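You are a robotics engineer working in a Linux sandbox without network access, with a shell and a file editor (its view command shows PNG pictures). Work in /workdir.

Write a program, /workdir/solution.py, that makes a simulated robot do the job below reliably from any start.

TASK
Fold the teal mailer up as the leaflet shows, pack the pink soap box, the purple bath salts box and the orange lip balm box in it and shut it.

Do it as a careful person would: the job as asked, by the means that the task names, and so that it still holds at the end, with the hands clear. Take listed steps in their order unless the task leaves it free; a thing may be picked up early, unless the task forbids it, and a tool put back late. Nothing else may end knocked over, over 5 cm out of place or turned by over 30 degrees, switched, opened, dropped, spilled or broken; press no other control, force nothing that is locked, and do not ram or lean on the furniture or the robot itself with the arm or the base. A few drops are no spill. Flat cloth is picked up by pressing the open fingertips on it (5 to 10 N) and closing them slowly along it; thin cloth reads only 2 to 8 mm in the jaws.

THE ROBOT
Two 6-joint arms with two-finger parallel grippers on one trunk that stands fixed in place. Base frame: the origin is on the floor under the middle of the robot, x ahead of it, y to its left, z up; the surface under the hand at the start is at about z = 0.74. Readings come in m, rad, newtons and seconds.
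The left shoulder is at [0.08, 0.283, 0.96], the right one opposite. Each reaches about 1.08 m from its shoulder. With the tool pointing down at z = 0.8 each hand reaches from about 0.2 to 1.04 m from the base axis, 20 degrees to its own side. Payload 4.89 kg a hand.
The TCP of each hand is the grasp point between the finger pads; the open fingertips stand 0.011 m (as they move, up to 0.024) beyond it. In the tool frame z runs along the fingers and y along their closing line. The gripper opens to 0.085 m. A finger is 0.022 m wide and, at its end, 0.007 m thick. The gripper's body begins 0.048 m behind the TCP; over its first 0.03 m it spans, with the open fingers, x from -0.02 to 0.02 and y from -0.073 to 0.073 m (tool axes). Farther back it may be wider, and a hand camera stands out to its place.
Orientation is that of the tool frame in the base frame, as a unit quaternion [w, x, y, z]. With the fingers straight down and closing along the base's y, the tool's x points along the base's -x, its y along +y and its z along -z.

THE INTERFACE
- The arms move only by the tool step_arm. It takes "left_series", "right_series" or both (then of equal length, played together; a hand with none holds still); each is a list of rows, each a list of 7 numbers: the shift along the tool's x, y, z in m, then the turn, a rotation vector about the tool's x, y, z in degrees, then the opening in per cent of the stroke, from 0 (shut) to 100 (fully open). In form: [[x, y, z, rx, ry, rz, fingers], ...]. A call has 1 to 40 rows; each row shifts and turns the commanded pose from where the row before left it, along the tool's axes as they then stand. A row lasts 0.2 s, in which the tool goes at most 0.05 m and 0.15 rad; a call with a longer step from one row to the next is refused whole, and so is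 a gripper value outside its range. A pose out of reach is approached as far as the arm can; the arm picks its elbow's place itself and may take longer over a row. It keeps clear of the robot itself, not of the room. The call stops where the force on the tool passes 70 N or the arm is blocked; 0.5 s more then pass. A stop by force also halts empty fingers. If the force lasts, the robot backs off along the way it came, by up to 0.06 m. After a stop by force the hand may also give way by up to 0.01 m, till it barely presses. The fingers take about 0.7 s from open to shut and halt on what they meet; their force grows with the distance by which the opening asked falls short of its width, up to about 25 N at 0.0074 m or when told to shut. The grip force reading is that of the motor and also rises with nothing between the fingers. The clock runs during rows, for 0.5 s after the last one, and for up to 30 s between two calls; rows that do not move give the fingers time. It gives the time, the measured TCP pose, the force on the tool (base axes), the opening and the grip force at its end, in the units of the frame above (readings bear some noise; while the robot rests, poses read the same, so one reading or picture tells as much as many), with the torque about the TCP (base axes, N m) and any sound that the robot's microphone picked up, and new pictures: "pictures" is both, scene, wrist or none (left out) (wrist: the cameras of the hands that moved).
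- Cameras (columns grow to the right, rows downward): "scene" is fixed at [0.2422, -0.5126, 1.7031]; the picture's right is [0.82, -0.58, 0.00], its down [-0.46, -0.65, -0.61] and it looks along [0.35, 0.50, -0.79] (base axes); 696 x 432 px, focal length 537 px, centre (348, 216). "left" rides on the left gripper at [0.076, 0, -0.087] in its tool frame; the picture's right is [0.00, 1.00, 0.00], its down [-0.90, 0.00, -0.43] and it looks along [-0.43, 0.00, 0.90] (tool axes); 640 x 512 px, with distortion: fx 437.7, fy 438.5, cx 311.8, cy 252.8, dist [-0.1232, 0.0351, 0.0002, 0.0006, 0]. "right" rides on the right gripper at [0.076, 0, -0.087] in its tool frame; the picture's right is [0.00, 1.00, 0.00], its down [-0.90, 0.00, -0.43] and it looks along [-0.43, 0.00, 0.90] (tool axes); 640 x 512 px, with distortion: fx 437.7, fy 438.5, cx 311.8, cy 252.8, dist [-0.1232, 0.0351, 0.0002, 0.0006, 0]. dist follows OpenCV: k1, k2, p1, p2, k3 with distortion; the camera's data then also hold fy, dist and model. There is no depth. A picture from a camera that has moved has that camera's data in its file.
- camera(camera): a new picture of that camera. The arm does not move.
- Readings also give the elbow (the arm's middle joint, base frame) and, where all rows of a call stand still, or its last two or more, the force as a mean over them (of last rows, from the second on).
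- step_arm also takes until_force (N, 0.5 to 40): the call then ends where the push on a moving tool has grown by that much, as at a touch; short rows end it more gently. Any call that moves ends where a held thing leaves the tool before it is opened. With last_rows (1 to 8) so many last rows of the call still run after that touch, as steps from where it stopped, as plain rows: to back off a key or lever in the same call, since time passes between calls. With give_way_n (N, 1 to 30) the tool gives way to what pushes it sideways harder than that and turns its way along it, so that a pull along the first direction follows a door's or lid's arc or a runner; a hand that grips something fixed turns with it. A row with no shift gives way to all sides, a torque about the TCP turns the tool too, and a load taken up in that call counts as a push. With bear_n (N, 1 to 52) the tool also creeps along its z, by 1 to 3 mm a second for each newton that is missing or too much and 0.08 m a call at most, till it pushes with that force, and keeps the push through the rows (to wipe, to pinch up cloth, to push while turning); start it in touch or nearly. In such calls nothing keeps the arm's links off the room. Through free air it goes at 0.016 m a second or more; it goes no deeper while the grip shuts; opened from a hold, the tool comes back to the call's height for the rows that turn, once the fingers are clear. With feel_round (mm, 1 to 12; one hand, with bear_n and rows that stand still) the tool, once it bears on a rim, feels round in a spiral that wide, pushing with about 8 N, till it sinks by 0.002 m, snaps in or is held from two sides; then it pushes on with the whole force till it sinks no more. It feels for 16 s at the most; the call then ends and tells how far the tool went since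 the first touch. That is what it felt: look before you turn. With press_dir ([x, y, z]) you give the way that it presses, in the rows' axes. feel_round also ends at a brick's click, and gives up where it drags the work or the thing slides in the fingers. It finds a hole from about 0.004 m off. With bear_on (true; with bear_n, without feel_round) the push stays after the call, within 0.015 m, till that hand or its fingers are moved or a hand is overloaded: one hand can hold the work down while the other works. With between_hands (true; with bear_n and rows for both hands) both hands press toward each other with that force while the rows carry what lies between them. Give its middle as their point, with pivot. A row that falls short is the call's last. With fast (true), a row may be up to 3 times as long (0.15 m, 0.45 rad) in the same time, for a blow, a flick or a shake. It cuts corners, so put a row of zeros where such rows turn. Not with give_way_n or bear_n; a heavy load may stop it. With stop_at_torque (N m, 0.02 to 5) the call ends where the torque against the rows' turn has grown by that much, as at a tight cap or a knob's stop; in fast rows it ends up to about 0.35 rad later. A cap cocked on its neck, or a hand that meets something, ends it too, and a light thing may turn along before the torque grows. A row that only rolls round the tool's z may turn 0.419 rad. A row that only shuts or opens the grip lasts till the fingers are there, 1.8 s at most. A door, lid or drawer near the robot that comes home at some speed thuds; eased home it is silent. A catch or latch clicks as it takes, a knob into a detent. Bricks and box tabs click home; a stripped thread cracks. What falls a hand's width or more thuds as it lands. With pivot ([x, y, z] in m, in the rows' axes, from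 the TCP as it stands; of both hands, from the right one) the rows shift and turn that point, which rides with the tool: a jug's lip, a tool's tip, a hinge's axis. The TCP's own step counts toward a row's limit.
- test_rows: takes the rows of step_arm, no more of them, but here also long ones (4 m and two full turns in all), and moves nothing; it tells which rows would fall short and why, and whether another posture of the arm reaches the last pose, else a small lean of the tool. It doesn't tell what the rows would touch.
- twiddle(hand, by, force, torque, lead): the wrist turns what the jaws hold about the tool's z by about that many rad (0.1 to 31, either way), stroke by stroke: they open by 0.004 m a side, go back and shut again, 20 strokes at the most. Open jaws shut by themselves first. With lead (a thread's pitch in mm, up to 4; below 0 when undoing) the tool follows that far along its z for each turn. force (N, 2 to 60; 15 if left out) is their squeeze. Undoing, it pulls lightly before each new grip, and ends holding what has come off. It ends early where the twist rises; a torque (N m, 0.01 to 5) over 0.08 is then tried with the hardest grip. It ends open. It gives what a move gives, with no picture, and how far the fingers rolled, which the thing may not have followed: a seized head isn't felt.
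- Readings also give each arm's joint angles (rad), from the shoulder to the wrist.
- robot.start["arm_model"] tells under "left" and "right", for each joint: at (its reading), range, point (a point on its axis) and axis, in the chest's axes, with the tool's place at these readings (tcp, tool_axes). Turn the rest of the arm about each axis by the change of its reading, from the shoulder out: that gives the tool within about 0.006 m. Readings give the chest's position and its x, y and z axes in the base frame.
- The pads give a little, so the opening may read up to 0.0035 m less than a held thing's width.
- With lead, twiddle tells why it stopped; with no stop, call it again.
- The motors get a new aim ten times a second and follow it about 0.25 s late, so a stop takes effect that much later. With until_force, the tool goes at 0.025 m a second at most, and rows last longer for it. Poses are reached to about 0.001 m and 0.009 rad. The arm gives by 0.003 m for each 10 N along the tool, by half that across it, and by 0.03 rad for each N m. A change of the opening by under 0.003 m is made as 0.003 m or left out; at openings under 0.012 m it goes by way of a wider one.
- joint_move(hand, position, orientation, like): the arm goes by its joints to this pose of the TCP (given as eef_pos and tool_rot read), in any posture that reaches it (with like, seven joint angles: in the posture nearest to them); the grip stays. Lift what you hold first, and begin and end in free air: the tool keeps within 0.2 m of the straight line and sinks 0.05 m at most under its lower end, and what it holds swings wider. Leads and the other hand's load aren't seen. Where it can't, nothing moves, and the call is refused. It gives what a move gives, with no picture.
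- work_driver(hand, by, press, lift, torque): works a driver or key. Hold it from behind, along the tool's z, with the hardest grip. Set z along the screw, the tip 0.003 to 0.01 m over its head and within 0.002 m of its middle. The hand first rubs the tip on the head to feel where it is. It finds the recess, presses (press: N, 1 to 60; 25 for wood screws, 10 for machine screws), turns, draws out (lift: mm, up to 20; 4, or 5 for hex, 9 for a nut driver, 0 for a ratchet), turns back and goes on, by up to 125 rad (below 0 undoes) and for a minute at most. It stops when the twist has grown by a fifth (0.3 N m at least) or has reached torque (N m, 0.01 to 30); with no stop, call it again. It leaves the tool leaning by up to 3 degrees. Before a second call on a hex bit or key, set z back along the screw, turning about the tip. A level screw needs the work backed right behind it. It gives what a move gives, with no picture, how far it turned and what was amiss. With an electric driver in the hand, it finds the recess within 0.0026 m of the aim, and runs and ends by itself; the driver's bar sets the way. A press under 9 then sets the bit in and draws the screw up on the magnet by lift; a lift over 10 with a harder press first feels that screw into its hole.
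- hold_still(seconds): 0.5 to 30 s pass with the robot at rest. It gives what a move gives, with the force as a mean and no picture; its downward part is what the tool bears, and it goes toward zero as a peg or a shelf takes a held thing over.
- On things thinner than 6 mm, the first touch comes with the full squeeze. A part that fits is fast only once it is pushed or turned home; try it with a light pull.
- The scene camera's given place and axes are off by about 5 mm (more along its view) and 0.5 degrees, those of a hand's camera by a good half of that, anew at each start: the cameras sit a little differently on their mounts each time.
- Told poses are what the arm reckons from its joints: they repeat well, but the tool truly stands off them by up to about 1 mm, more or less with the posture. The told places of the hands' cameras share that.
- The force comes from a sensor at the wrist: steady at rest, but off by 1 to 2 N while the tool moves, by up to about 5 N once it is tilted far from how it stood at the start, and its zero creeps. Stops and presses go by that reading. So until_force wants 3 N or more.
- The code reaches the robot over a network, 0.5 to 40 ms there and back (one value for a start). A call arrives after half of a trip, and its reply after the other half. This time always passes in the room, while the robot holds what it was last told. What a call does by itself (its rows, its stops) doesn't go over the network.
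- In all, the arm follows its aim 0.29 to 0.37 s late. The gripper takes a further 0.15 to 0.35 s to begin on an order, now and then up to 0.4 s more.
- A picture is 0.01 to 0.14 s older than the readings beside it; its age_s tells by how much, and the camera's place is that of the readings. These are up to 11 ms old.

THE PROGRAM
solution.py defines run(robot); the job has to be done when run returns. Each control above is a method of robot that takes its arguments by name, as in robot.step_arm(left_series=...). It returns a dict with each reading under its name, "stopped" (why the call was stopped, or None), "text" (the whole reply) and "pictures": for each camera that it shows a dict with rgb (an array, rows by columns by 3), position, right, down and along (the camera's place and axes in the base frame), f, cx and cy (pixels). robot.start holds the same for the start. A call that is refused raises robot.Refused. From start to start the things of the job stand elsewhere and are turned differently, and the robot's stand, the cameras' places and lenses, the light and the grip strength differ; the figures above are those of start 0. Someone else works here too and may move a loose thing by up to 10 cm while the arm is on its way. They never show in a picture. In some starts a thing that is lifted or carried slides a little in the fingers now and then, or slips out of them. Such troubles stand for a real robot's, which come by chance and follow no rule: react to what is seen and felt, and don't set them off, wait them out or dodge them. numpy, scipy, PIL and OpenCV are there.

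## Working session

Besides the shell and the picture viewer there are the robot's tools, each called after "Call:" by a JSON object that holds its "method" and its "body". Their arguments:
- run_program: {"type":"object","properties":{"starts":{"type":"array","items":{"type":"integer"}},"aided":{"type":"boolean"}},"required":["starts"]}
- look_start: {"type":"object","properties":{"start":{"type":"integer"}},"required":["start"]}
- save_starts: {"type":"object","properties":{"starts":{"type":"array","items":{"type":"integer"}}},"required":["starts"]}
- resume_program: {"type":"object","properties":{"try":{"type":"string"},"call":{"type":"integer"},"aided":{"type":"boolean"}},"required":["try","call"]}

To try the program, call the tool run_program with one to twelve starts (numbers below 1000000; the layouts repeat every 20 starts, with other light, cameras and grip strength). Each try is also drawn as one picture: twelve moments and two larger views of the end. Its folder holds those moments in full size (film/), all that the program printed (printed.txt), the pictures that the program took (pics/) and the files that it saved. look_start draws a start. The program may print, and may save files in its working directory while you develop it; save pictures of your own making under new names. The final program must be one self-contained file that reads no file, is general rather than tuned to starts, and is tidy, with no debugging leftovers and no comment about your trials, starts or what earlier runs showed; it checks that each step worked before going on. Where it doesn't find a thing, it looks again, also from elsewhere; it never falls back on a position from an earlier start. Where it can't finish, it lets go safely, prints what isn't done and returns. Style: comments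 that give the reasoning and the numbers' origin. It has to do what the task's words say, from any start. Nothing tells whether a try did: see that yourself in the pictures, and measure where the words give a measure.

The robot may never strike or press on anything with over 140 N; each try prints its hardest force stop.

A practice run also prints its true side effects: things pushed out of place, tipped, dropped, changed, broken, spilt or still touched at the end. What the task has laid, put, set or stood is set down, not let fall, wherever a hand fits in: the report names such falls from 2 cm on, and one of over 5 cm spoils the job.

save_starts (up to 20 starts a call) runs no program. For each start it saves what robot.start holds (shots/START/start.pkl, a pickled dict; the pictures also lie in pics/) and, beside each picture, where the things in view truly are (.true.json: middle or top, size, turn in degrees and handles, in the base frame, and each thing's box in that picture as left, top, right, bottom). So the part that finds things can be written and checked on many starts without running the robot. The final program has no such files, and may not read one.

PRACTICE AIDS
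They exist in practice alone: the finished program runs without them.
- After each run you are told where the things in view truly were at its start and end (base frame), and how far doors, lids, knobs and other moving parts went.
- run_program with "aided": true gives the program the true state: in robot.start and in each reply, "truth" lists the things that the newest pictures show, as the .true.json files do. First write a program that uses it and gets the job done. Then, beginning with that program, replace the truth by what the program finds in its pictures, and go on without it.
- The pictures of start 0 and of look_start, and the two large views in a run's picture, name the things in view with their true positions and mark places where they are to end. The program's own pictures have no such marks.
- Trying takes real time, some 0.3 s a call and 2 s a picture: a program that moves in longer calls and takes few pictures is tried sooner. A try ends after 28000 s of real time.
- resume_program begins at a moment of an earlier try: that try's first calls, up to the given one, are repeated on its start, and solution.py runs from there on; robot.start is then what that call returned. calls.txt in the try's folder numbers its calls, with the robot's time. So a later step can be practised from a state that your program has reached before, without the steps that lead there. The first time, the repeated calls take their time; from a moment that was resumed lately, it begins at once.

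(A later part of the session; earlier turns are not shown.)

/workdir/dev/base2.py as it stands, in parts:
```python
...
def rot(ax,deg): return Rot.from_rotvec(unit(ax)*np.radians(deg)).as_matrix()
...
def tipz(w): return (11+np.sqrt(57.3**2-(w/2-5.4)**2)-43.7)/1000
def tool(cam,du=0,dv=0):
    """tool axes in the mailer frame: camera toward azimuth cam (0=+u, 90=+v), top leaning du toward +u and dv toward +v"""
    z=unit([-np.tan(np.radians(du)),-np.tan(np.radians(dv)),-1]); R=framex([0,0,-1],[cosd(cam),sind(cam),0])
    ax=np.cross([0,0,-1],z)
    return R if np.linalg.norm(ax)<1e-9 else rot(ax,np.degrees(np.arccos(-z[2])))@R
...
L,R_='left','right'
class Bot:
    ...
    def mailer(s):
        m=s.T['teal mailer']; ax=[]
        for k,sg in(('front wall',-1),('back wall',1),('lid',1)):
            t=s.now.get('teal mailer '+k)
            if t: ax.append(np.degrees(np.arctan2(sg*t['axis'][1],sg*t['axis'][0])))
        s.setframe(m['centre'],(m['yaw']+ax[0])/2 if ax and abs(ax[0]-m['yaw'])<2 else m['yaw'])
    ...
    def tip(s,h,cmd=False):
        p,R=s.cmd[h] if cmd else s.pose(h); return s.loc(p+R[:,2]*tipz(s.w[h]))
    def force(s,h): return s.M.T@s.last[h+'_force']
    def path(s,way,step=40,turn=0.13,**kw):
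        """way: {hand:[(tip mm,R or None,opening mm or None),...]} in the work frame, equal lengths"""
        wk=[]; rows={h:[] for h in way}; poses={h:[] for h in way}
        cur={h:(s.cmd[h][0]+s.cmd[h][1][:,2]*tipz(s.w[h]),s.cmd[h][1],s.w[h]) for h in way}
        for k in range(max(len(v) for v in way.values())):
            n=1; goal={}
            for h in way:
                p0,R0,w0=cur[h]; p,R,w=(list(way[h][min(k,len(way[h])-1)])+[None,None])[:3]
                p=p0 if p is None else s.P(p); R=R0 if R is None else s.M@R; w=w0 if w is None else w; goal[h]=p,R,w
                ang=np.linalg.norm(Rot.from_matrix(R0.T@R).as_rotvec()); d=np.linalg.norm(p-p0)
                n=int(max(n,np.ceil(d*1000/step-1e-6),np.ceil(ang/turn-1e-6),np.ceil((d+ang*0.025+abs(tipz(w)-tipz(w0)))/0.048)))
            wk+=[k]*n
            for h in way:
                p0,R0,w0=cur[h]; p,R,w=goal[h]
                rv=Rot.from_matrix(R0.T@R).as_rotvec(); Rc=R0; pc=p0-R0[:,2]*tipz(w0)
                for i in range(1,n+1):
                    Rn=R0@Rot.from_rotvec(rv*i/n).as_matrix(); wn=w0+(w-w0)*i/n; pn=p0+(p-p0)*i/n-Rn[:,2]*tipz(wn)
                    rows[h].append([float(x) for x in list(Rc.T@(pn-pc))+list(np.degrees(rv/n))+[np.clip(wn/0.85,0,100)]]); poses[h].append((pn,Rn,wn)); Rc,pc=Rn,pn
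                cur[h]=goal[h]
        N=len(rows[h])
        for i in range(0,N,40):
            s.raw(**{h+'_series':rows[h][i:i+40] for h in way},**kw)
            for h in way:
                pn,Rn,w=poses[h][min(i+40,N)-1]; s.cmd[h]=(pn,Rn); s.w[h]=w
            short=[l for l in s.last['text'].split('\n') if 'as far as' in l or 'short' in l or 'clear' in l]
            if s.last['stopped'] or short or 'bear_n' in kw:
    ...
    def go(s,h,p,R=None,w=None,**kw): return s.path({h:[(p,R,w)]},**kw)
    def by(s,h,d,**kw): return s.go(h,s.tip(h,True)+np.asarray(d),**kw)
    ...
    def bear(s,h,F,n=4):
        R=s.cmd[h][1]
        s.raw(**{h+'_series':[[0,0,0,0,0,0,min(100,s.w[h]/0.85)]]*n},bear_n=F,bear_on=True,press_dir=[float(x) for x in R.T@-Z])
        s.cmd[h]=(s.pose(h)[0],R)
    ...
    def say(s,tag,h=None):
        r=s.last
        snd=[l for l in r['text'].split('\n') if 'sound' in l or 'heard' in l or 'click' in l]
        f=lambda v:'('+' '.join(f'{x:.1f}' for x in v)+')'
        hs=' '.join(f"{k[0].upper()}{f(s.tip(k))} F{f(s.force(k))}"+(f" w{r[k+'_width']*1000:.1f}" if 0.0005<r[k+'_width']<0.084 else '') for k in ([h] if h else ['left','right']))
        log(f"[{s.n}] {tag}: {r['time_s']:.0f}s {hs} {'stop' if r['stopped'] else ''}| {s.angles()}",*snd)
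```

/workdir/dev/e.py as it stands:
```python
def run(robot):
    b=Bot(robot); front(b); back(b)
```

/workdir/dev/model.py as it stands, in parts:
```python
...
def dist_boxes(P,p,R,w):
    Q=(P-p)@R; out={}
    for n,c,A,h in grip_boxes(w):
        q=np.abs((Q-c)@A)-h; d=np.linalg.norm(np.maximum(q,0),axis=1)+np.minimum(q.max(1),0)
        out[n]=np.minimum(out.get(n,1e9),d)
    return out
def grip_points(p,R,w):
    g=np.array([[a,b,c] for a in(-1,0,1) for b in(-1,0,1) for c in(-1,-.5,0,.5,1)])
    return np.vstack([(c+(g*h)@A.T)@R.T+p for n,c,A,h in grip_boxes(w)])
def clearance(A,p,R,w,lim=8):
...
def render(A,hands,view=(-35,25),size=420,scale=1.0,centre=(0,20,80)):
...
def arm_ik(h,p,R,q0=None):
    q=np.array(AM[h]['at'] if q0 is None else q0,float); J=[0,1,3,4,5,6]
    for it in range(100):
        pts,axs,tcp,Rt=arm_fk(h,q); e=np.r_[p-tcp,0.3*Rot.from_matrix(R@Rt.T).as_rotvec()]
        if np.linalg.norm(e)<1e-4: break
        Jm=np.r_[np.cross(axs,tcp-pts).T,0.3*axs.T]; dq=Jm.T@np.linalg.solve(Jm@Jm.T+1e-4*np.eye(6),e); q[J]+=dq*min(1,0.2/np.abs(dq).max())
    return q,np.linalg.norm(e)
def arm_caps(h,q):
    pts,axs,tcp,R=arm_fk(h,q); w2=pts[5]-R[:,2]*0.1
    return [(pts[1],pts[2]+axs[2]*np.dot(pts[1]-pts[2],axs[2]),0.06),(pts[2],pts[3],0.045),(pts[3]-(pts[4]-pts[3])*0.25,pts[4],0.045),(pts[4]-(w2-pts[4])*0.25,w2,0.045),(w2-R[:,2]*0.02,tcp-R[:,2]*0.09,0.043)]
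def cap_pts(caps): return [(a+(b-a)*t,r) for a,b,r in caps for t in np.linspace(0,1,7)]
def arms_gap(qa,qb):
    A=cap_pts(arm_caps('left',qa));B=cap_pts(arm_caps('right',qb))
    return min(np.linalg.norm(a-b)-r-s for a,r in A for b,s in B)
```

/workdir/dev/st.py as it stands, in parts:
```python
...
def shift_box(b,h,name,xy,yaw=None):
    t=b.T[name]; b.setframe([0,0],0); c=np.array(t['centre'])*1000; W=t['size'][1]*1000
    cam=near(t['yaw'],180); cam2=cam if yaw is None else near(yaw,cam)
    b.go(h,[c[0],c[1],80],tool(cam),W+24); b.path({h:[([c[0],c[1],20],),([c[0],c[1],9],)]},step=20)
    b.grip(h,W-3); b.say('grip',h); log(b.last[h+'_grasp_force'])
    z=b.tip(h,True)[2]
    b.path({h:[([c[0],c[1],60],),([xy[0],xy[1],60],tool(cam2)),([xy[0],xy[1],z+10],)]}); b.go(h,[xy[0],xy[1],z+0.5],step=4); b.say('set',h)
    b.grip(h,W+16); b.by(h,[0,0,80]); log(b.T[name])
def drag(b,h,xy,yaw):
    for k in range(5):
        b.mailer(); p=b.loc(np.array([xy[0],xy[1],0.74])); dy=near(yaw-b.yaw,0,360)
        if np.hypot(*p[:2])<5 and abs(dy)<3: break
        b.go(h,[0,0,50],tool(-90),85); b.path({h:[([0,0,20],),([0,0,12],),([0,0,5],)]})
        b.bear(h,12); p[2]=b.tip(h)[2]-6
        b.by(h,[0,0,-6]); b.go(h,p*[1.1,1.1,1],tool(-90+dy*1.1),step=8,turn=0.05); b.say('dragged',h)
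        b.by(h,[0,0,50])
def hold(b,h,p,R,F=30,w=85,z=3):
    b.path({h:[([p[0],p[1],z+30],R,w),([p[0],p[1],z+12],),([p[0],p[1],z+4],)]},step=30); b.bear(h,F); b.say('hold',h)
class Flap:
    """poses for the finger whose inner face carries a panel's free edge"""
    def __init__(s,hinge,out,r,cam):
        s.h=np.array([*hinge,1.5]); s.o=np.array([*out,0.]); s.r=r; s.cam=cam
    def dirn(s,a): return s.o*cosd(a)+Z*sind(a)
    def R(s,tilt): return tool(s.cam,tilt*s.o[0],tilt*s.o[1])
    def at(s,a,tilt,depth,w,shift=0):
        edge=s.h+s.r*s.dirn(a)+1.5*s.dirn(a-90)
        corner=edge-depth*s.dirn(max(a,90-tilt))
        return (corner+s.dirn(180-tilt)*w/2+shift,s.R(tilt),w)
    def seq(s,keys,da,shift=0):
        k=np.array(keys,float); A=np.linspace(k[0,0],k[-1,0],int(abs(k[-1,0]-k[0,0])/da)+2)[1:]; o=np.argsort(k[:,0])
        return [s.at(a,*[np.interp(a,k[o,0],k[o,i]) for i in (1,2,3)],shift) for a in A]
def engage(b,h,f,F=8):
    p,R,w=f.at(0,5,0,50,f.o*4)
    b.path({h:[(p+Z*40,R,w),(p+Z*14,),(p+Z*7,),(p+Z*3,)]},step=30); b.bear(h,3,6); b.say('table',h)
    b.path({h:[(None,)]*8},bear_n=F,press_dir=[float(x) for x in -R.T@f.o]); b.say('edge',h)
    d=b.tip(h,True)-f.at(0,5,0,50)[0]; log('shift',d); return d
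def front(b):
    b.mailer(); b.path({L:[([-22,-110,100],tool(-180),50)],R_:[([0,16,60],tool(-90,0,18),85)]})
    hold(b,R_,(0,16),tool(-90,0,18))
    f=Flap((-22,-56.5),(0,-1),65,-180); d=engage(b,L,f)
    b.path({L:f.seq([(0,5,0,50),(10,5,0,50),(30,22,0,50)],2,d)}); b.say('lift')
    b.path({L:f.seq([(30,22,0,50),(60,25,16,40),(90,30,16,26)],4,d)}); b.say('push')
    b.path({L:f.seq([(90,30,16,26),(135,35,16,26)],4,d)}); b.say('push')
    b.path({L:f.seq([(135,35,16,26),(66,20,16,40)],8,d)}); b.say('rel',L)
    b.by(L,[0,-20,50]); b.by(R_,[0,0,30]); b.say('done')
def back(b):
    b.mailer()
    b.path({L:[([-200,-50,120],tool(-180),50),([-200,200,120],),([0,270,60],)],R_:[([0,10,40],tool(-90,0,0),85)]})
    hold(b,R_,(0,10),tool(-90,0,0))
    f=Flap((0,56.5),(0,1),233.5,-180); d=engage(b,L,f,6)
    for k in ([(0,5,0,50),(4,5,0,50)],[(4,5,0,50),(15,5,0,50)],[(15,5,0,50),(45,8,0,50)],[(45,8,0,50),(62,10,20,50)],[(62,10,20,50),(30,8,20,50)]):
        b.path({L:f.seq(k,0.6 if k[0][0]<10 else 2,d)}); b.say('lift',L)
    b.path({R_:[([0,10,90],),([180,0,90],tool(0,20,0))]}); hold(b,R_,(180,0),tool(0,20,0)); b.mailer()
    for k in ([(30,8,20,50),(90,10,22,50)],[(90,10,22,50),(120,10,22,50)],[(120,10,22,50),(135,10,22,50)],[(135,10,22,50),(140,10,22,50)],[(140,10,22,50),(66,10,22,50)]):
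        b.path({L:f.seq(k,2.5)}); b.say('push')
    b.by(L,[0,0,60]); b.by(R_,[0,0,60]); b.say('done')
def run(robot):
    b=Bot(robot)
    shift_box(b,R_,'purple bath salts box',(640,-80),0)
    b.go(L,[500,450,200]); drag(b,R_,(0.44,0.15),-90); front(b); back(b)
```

```bash
cd /workdir; cat > dev/chk.py <<'E'
import sys; sys.path.insert(0,'/workdir/dev')
import os; os.chdir('/tmp')
exec(open('/workdir/dev/base2.py').read()); exec(open('/workdir/dev/st.py').read())
import model as m
def H(p,R,w): return (np.array(p,float)+R[:,2]*(24.2-tipz(w)*1000),R,w)
def gap(a,b):
    a=H(*a);b=H(*b); d=m.dist_boxes(m.grip_points(*a),*b); k=min(d,key=lambda k:d[k].min()); d2=m.dist_boxes(m.grip_points(*b),*a); k2=min(d2,key=lambda k:d2[k].min())
    return round(float(min(d[k].min(),d2[k2].min())),1),k2,k
def clr(A,h,lim=8): return m.clearance(A,*H(*h),lim)
QS={'left':None,'right':None}
def ik(h,wp,O=(0.44,0.15)):
    p,R,w=wp; M=rot(Z,-90); Rb=M@R; tcp=np.array([*O,0.74])+M@np.array(p,float)/1000-Rb[:,2]*tipz(w)
    q,e=m.arm_ik(h,tcp,Rb,QS[h]); 
    if e<1e-3: QS[h]=q
    return q,e
def room(h,q):
    P=m.cap_pts(m.arm_caps(h,q)); return dict(ymax=round(max(p[1]+r for p,r in P),3),ymin=round(min(p[1]-r for p,r in P),3),zmin=round(min(p[2]-r for p,r in P)-.74,3))
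def show(items,name='m'):
    ims=[np.vstack([m.render(A,[H(*h) for h in hs],view=v,size=330,scale=0.75) for v in ((-35,25),(0,0),(0,90))]) for A,hs in items]
    cv2.imwrite(f'/workdir/view/{name}.png',np.hstack(ims))
E
cat > /tmp/a.py <<'E'
exec(open('/workdir/dev/chk.py').read())
f=Flap((-22,-56.5),(0,-1),65,-180)
for hv,hl in ((16,18),(18,25),(20,30)):
  for cam in (-90,):
    for tilt,w in ((35,26),(45,26),(45,18),(50,14)):
        hd=([0,hv,6],tool(cam,0,hl),85); p=f.at(135,tilt,16,w)
        print(hv,hl,tilt,w,gap(p,hd),clr({'F':135},p,3),clr({'F':135},hd,10), round(m.arms_gap(ik('left',p)[0],ik('right',hd)[0]),3))
E
python3 /tmp/a.py
```

```text
16 18 35 26 (-9.4, 'palm', 'cam') [(0.3, 'pad-', 'F')] [(0.5, 'pad+', 'base'), (0.5, 'pad-', 'base'), (2.6, 'any', 'table'), (6.6, 'fol+', 'base'), (6.6, 'fol-', 'base')] 0.046
16 18 45 26 (-9.0, 'coup+', 'cam') [(0.0, 'pad-', 'F')] [(0.5, 'pad+', 'base'), (0.5, 'pad-', 'base'), (2.6, 'any', 'table'), (6.6, 'fol+', 'base'), (6.6, 'fol-', 'base')] 0.059
16 18 45 18 (-7.5, 'drv+', 'cam') [(0.0, 'pad-', 'F'), (1.0, 'pad+', 'F')] [(0.5, 'pad+', 'base'), (0.5, 'pad-', 'base'), (2.6, 'any', 'table'), (6.6, 'fol+', 'base'), (6.6, 'fol-', 'base')] 0.062
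16 18 50 14 (-5.1, 'coup+', 'cam') [(-0.4, 'pad-', 'F'), (1.4, 'pad+', 'F')] [(0.5, 'pad+', 'base'), (0.5, 'pad-', 'base'), (2.6, 'any', 'table'), (6.6, 'fol+', 'base'), (6.6, 'fol-', 'base')] 0.07
18 25 35 26 (-7.4, 'coup+', 'cam') [(0.3, 'pad-', 'F')] [(-1.1, 'pad+', 'base'), (-1.1, 'pad-', 'base'), (1.4, 'any', 'table'), (5.7, 'fol+', 'base'), (5.7, 'fol-', 'base')] 0.06
18 25 45 26 (-3.8, 'coup+', 'cam') [(0.0, 'pad-', 'F')] [(-1.1, 'pad+', 'base'), (-1.1, 'pad-', 'base'), (1.4, 'any', 'table'), (5.7, 'fol+', 'base'), (5.7, 'fol-', 'base')] 0.073
18 25 45 18 (2.1, 'coup+', 'cam') [(0.0, 'pad-', 'F'), (1.0, 'pad+', 'F')] [(-1.1, 'pad+', 'base'), (-1.1, 'pad-', 'base'), (1.4, 'any', 'table'), (5.7, 'fol+', 'base'), (5.7, 'fol-', 'base')] 0.076
18 25 50 14 (12.3, 'coup+', 'cam') [(-0.4, 'pad-', 'F'), (1.4, 'pad+', 'F')] [(-1.1, 'pad+', 'base'), (-1.1, 'pad-', 'base'), (1.4, 'any', 'table'), (5.7, 'fol+', 'base'), (5.7, 'fol-', 'base')] 0.083
20 30 35 26 (-5.8, 'coup+', 'cam') [(0.3, 'pad-', 'F')] [(-1.9, 'pad+', 'base'), (-1.9, 'pad-', 'base'), (0.5, 'any', 'table'), (4.7, 'fol+', 'base'), (4.7, 'fol-', 'base')] 0.07
20 30 45 26 (9.2, 'coup+', 'cam') [(0.0, 'pad-', 'F')] [(-1.9, 'pad+', 'base'), (-1.9, 'pad-', 'base'), (0.5, 'any', 'table'), (4.7, 'fol+', 'base'), (4.7, 'fol-', 'base')] 0.084
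20 30 45 18 (15.1, 'coup+', 'cam') [(0.0, 'pad-', 'F'), (1.0, 'pad+', 'F')] [(-1.9, 'pad+', 'base'), (-1.9, 'pad-', 'base'), (0.5, 'any', 'table'), (4.7, 'fol+', 'base'), (4.7, 'fol-', 'base')] 0.086
20 30 50 14 (25.2, 'coup+', 'cam') [(-0.4, 'pad-', 'F'), (1.4, 'pad+', 'F')] [(-1.9, 'pad+', 'base'), (-1.9, 'pad-', 'base'), (0.5, 'any', 'table'), (4.7, 'fol+', 'base'), (4.7, 'fol-', 'base')] 0.093
```

```bash
cd /workdir
cat > /tmp/a.py <<'E'
exec(open('/workdir/dev/chk.py').read())
f=Flap((-22,-56.5),(0,-1),65,-180)
for c in (-90,-45,0,45): ik('right',([0,0,50],tool(c),85))
for hv,hl in ((16,18),(20,20),(18,25)):
    for tilt,w in ((35,26),(40,24),(45,20)):
        hd=([0,hv,6],tool(90,0,hl),85); p=f.at(135,tilt,16,w)
        print(hv,hl,tilt,w,gap(p,hd),clr({'F':135},p,3), round(m.arms_gap(ik('left',p)[0],ik('right',hd)[0]),3),QS['right'],QS['left'])
E
python3 /tmp/a.py
```

```text
16 18 35 26 (-4.0, 'fol2+', 'conn') [(0.3, 'pad-', 'F')] 0.046 [ 0.6951  0.8408  0.      1.3654  1.9617  1.3716 -2.4711] [ 0.4359  0.4625  0.      2.6139  3.642   1.8155 -1.2062]
16 18 40 24 (0.4, 'coup+', 'conn') [(0.3, 'pad-', 'F')] 0.053 [ 0.6951  0.8408  0.      1.3654  1.9617  1.3716 -2.4711] [ 0.4656  0.558   0.      2.6332  3.8345  1.8637 -1.2033]
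16 18 45 20 (9.0, 'fol2+', 'conn') [(0.0, 'pad-', 'F'), (2.8, 'pad+', 'F')] 0.061 [ 0.6951  0.8408  0.      1.3654  1.9617  1.3716 -2.4711] [ 0.4978  0.6699  0.      2.6416  4.0323  1.9153 -1.2038]
20 20 35 26 (-0.1, 'fol2+', 'conn') [(0.3, 'pad-', 'F')] 0.053 [ 0.6844  0.858   0.      1.3306  1.9138  1.3529 -2.4875] [ 0.4359  0.4625  0.      2.6139  3.6419  1.8155 -1.2062]
20 20 40 24 (7.5, 'fol2+', 'conn') [(0.3, 'pad-', 'F')] 0.061 [ 0.6844  0.858   0.      1.3306  1.9138  1.3529 -2.4875] [ 0.4656  0.558   0.      2.6332  3.8345  1.8637 -1.2033]
20 20 45 20 (16.6, 'fol2+', 'conn') [(0.0, 'pad-', 'F'), (2.8, 'pad+', 'F')] 0.069 [ 0.6844  0.858   0.      1.3306  1.9138  1.3529 -2.4875] [ 0.4978  0.6699  0.      2.6416  4.0323  1.9153 -1.2038]
18 25 35 26 (6.8, 'fol2+', 'conn') [(0.3, 'pad-', 'F')] 0.06 [ 0.6689  0.889   0.      1.2721  1.8105  1.3057 -2.5199] [ 0.4359  0.4625  0.      2.6139  3.6419  1.8155 -1.2062]
18 25 40 24 (14.4, 'fol2+', 'conn') [(0.3, 'pad-', 'F')] 0.067 [ 0.6689  0.889   0.      1.2721  1.8105  1.3057 -2.5199] [ 0.4656  0.558   0.      2.6332  3.8345  1.8637 -1.2033]
18 25 45 20 (23.6, 'fol2+', 'conn') [(0.0, 'pad-', 'F'), (2.8, 'pad+', 'F')] 0.075 [ 0.6689  0.889   0.      1.2721  1.8105  1.3057 -2.5199] [ 0.4978  0.6699  0.      2.6416  4.0323  1.9153 -1.2038]
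```

```bash
cd /workdir; python3 - <<'E'
s=open('dev/base2.py').read()
s=s.replace("""        for k in range(max(len(v) for v in way.values())):
            n=1; goal={}""","""        q7={h:s.last[h+'_joint angles'][6] for h in way}
        for k in range(max(len(v) for v in way.values())):
            n=1; goal={}; st={}""")
s=s.replace("""                ang=np.linalg.norm(Rot.from_matrix(R0.T@R).as_rotvec()); d=np.linalg.norm(p-p0)
""","""                ax=np.cross(R0[:,2],R[:,2]); sw=ax/max(np.linalg.norm(ax),1e-12)*np.arctan2(np.linalg.norm(ax),R0[:,2]@R[:,2])
                T=(Rot.from_rotvec(sw).as_matrix()@R0).T@R; tw=np.arctan2(T[1,0],T[0,0]); sg=1 if h=='right' else -1
                if abs(tw)>1.5: tw=min((tw,tw-np.sign(tw)*2*np.pi),key=lambda t:abs(q7[h]+sg*t))
                q7[h]+=sg*tw; st[h]=sw,tw
                ang=np.hypot(np.linalg.norm(sw),tw); d=np.linalg.norm(p-p0)
""")
s=s.replace("""rv=Rot.from_matrix(R0.T@R).as_rotvec(); Rc=R0;""","""sw,tw=st[h]; Rc=R0;""")
s=s.replace("""Rn=R0@Rot.from_rotvec(rv*i/n).as_matrix(); wn""","""Rn=Rot.from_rotvec(sw*i/n).as_matrix()@R0@Rot.from_rotvec([0,0,tw*i/n]).as_matrix(); wn""")
s=s.replace("list(np.degrees(rv/n))","list(Rot.from_matrix(Rc.T@Rn).as_rotvec(degrees=True))")
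open('dev/base2.py','w').write(s)
s=open('dev/st.py').read()
a=s.index("def hold"); e=s.index("class Flap")
s=s[:a]+'''def hold(b,h,p,R,F=35,w=85,z=3,brace=(0,0)):
    z+=7*np.hypot(*R[:2,2])
    b.path({h:[([p[0],p[1],z+30],R,w),([p[0],p[1],z+12],),([p[0],p[1],z+3],)]},step=30); b.bear(h,F); b.say('hold',h)
    for k in range(2):
        e=b.force(h)*[1,1,0]+[*brace,0]
        if np.linalg.norm(e)<2: break
        b.path({h:[(b.tip(h,True)+e/4,),(None,),(None,)]},bear_n=F,bear_on=True,press_dir=[float(x) for x in -R.T@Z]); b.say('null',h)
'''+s[e:]
a=s.index("def front")
s=s[:a]+'''def front(b):
    b.mailer(); RH=tool(90,0,25); b.path({L:[([-22,-110,100],tool(-180),50)],R_:[([0,20,60],RH,85)]})
    hold(b,R_,(0,20),RH,brace=(0,-3))
    f=Flap((-22,-56.5),(0,-1),65,-180); d=engage(b,L,f)
    b.path({L:f.seq([(0,5,0,50),(14,5,0,50)],2,d)},bear_n=8,press_dir=[float(x) for x in -f.R(5).T@f.o]); b.say('lift')
    b.path({L:f.seq([(14,5,0,50),(30,22,4,50)],2,d)}); b.say('lift')
    b.path({L:f.seq([(30,22,4,50),(55,25,16,40),(90,30,16,26)],4,d)}); b.say('push')
    b.path({L:f.seq([(90,30,16,26),(135,40,16,24)],4,d)}); b.say('push')
    b.path({L:f.seq([(135,40,16,24),(66,20,16,40)],8,d)}); b.say('rel',L)
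    b.by(L,[0,-20,50]); b.by(R_,[0,0,40]); b.say('done')
def back(b):
    b.mailer()
    b.path({L:[([-200,-50,120],tool(-180),50),([-200,150,120],)],R_:[([0,10,60],tool(-90,0,0),85)]})
    hold(b,R_,(0,10),tool(-90,0,0),brace=(0,2)); b.go(L,[0,270,60])
    f=Flap((0,56.5),(0,1),233.5,-180); d=engage(b,L,f,6)
    for k in ([(0,5,0,50,0),(3,5,0,50,1)],[(3,5,0,50,1),(10,5,0,50,2)],[(10,5,0,50,2),(20,5,0,50,2.5)],[(20,5,0,50,2.5),(40,8,0,50,3)],[(40,8,0,50,3),(62,10,20,50,0)],[(62,10,20,50,0),(30,8,20,50,0)]):
        b.path({L:f.seq(k,0.6 if k[0][0]<10 else 2,d)}); b.say('lift',L)
    b.path({R_:[([0,10,90],),([180,0,90],tool(0,20,0))]}); hold(b,R_,(180,0),tool(0,20,0)); b.mailer()
    for k in ([(30,8,20,50),(90,10,22,50)],[(90,10,22,50),(120,10,22,50)],[(120,10,22,50),(135,10,22,50)],[(135,10,22,50),(140,10,22,50)],[(140,10,22,50),(66,10,22,50)]):
        b.path({L:f.seq(k,2.5)}); b.say('push')
    b.by(L,[0,0,60]); b.by(R_,[0,0,60]); b.say('done')
def run(robot):
    b=Bot(robot)
    shift_box(b,R_,'purple bath salts box',(640,-80),0)
    b.go(L,[500,450,200]); drag(b,R_,(0.44,0.15),-90); front(b); back(b)
'''
s=s.replace("""    def at(s,a,tilt,depth,w,shift=0):
        edge=s.h+s.r*s.dirn(a)""","""    def at(s,a,tilt,depth,w,shrink=0,shift=0):
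        edge=s.h+(s.r-shrink)*s.dirn(a)""").replace("for i in (1,2,3)],shift)","for i in range(1,k.shape[1])],shift=shift)").replace("f.at(0,5,0,50,f.o*4)","f.at(0,5,0,50,-4)")
open('dev/st.py','w').write(s)
E
cat dev/base2.py dev/st.py dev/e.py > solution.py
```

```text
(no output)
```

Call:
{"method": "resume_program", "body": {"try": "018_start19", "call": 22, "aided": true}}

```text
start 19: the program ran to its end; ended at 135 s after 42 calls; force stops 0; side effects: none; picture: runs/024_start19/film.png
truly, at the start (base frame, m): teal mailer middle [0.442, 0.231, 0.741], turned -87.0 degrees; pink soap box middle [0.66, 0.445, 0.75], turned 78.0 degrees; teal mailer inside top [0.446, 0.232, 0.743], turned -87.0 degrees; purple bath salts box middle [0.641, 0.035, 0.749], turned -85.0 degrees; orange lip balm box middle [0.652, -0.165, 0.749], turned -42.0 degrees; teal mailer left lid wing middle [0.613, 0.347, 0.741], turned to 0.0 degrees (shut 90.0, open 0.0); teal mailer left back ear middle [0.523, 0.351, 0.741], turned to 0.0 degrees (shut 90.0, open 0.0); teal mailer right lid wing middle [0.625, 0.136, 0.741], turned to 0.0 degrees (shut 90.0, open 0.0); teal mailer right inner wall middle [0.454, 0.034, 0.741], turned to 0.0 degrees (shut 90.0, open 0.0); teal mailer right back ear middle [0.536, 0.121, 0.741], turned to 0.0 degrees (shut 90.0, open 0.0); teal mailer right wall top middle [0.452, 0.07, 0.741], turned to 0.0 degrees (shut 90.0, open 0.0); teal mailer left wall top middle [0.433, 0.393, 0.741], turned to 0.0 degrees (shut 90.0, open 0.0); teal mailer left inner wall middle [0.431, 0.428, 0.741], turned to 0.0 degrees (shut 90.0, open 0.0); teal mailer left outer wall middle [0.435, 0.357, 0.741], turned to -0.0 degrees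 (shut 90.0, open 0.0); teal mailer lid middle [0.619, 0.241, 0.741], turned to -0.0 degrees (shut 90.0, open 0.0); mailer leaflet middle [0.877, -0.288, 0.873], turned -89.0 degrees
truly, at the end (base frame, m): teal mailer middle [0.44, 0.155, 0.742], turned -88.0 degrees; pink soap box middle [0.66, 0.445, 0.75], turned 78.0 degrees; teal mailer inside top [0.444, 0.155, 0.743], turned -88.0 degrees; purple bath salts box middle [0.64, -0.08, 0.749], turned 0.0 degrees; teal mailer right inner wall middle [0.448, -0.042, 0.742], turned to 0.3 degrees (shut 90.0, open 0.0); teal mailer right wall top middle [0.446, -0.007, 0.742], turned to -0.3 degrees (shut 90.0, open 0.0); teal mailer right outer wall middle [0.445, 0.029, 0.742], turned to 0.0 degrees (shut 90.0, open 0.0); teal mailer right front ear middle [0.357, 0.037, 0.742], turned to 0.0 degrees (shut 90.0, open 0.0); teal mailer right back ear middle [0.532, 0.043, 0.742], turned to 0.0 degrees (shut 90.0, open 0.0); teal mailer right lid wing middle [0.621, 0.056, 0.744], turned to 0.0 degrees (shut 90.0, open 0.0); teal mailer front wall middle [0.351, 0.152, 0.742], turned to 0.1 degrees (shut 90.0, open 0.0); teal mailer back wall middle [0.529, 0.158, 0.742], turned to -0.0 degrees (shut 90.0, open 0.0); teal mailer lid middle [0.616, 0.162, 0.744], turned to 2.3 degrees (shut 90.0, open 0.0); teal mailer left lid wing middle [0.612, 0.268, 0.744], turned to -0.0 degrees (shut 90.0, open 0.0); teal mailer tuck flap middle [0.7, 0.165, 0.747], turned to 0.3 degrees (shut 90.0, open 0.0); teal mailer left back ear middle [0.523, 0.273, 0.742], turned to 0.0 degrees (shut 90.0, open 0.0)
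truly, parts that move: teal mailer left lid wing turns from 90 (shut) to 0 (open) degrees: 0 at the start, 0 to 0 on the way, -0 at the end; teal mailer left back ear turns from 90 (shut) to 0 (open) degrees: 0 at the start, 0 to 0 on the way, 0 at the end; teal mailer right lid wing turns from 90 (shut) to 0 (open) degrees: 0 at the start, 0 to 0.1 on the way, 0 at the end; teal mailer right inner wall turns from 90 (shut) to 0 (open) degrees: 0 at the start, 0 to 0.3 on the way, 0.3 at the end; teal mailer right back ear turns from 90 (shut) to 0 (open) degrees: 0 at the start, 0 to 0 on the way, 0 at the end; teal mailer right wall top turns from 90 (shut) to 0 (open) degrees: 0 at the start, -0.3 to 0 on the way, -0.3 at the end; teal mailer left wall top turns from 90 (shut) to 0 (open) degrees: 0 at the start, 0 to 0 on the way, 0 at the end; teal mailer left inner wall turns from 90 (shut) to 0 (open) degrees: 0 at the start, 0 to 0 on the way, 0 at the end
```

```bash
cd /workdir; dev/L
```

```text
[3] hold: 40s R(-0.5 20.2 6.7) F(7.1 -9.4 35.9) | M(0 0 1) y-0 
[4] null: 42s R(-0.3 20.1 6.7) F(1.9 -1.5 33.4) | M(0 0 1) y-0 
[5] null: 43s R(-0.1 20.0 6.5) F(-0.9 2.5 33.7) | M(0 0 1) y-0 
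[7] table: 46s L(-22.0 -100.4 2.2) F(-0.8 0.4 2.3) w51.3 | M(0 0 1) y-0 
[8] edge: 49s L(-22.2 -96.0 2.1) F(-1.6 -10.9 6.0) w50.4 | M(0 0 1) y-0 
shift [-0.1668  0.8993 -0.042 ]
[9] lift: 52s L(-22.3 -94.6 15.3) F(-0.9 -6.5 -2.0) w49.5 R(0.1 20.0 6.5) F(-0.2 2.9 33.4) | M(0 0 1) y-0 F=11
[10] lift: 54s L(-22.2 -85.6 39.7) F(0.4 -0.7 0.4) w48.9 R(0.2 20.0 6.5) F(-0.2 2.5 33.9) | M(0 0 1) y-0 
[11] push: 58s L(-21.6 -45.8 57.4) F(0.8 -0.9 1.1) w24.9 R(0.2 20.0 6.5) F(-0.3 2.4 33.5) | M(0 0 1) y-0 
[12] push: 62s L(-22.3 -12.9 45.6) F(0.5 -1.6 1.7) w24.9 R(0.2 19.9 6.5) F(0.1 2.5 34.2) | M(0 0 1) y-0 
[13] rel: 64s L(-22.0 -59.1 52.6) F(0.8 -0.3 0.8) w41.1 | M(0 0 1) y-0 
OFF 15 right 16 ['head pan, tilt: [0.192, 0.915]']
[15] done: 67s L(-21.8 -77.8 102.1) F(0.6 -0.9 0.8) w40.8 R(2.3 15.2 31.6) F(0.6 0.2 0.0) | M(1 -1 1) y-0 
[18] hold: 77s R(-1.0 10.5 2.1) F(6.9 -7.0 33.1) | M(0 0 1) y-0 
[19] null: 78s R(-0.7 10.5 2.1) F(2.5 -3.2 34.3) | M(0 0 1) y-0 
[20] null: 80s R(-0.5 10.5 2.1) F(2.3 -2.9 34.2) | M(0 0 1) y-0 
[23] table: 86s L(-1.6 269.8 2.9) F(-1.3 -0.6 3.3) w50.1 | M(0 0 1) y-0 
[24] edge: 88s L(-1.3 264.9 2.6) F(-1.0 5.0 1.3) w50.4 | M(0 0 1) y-0 
shift [-1.2198 -0.3054  0.458 ]
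[25] lift: 90s L(-1.4 264.1 13.8) F(-1.5 7.8 -0.5) w50.7 | M(0 0 1) y-0 lid=2
[26] lift: 93s L(-1.4 260.5 42.3) F(1.2 6.9 0.4) w50.7 | M(0 0 1) y-0 B=4 lid=7 tuck=3
[27] lift: 95s L(-1.4 249.0 81.3) F(0.5 6.3 0.6) w50.7 | M(0 0 1) y-0 B=10 lid=12 tuck=6
[28] lift: 98s L(-1.5 206.6 151.3) F(-0.5 0.2 -0.6) w50.1 | M(0 0 1) y-0 lid=2
[29] lift: 101s L(-0.8 138.7 192.0) F(-1.0 0.5 -0.9) w50.1 | M(0 0 1) y-0 lid=2
[30] lift: 105s L(-0.8 231.8 100.9) F(-0.4 -0.2 -0.3) w50.1 | M(0 0 1) y-0 lid=2
OFF 31 right 17 ['head pan, tilt: [0.192, 0.915]']
[33] hold: 111s R(179.8 0.3 5.8) F(2.7 -7.6 34.7) | M(0 0 2) y-0 lid=2
[34] null: 112s R(179.8 0.2 5.8) F(-1.7 -2.9 36.1) | M(0 0 2) y-0 lid=2
[35] null: 114s R(179.8 0.1 5.8) F(1.5 -2.6 35.8) | M(0 0 2) y-0 lid=2
[36] push: 120s L(0.3 33.2 217.0) F(-0.5 0.1 -1.0) w50.1 R(179.8 -0.0 5.8) F(1.3 -2.9 36.2) | M(0 0 2) y-0 lid=2
[37] push: 123s L(1.4 -73.0 189.0) F(-0.6 0.3 -0.4) w50.1 R(179.8 -0.0 5.8) F(1.8 -2.8 36.1) | M(0 0 2) y-0 lid=2
[38] push: 125s L(-0.1 -116.1 156.2) F(-0.5 0.1 -0.3) w50.1 R(179.8 -0.0 5.8) F(1.6 -2.8 35.9) | M(0 0 2) y-0 lid=2
[39] push: 127s L(0.3 -128.8 142.5) F(-0.7 0.0 -0.2) w50.1 R(179.8 -0.0 5.8) F(1.3 -2.9 36.0) | M(0 0 2) y-0 lid=2
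[40] push: 133s L(-0.5 124.6 197.1) F(-0.7 0.0 -0.3) w50.1 R(179.8 -0.0 5.7) F(1.5 -3.5 36.5) | M(0 0 2) y-0 lid=2
OFF 42 right 14 ['head pan, tilt: [0.192, 0.915]']
[42] done: 135s L(0.1 124.8 256.6) F(-0.8 -0.2 -0.9) w50.1 R(180.4 -2.3 52.3) F(1.3 -0.8 -0.4) | M(0 0 2) y-0 lid=2
```

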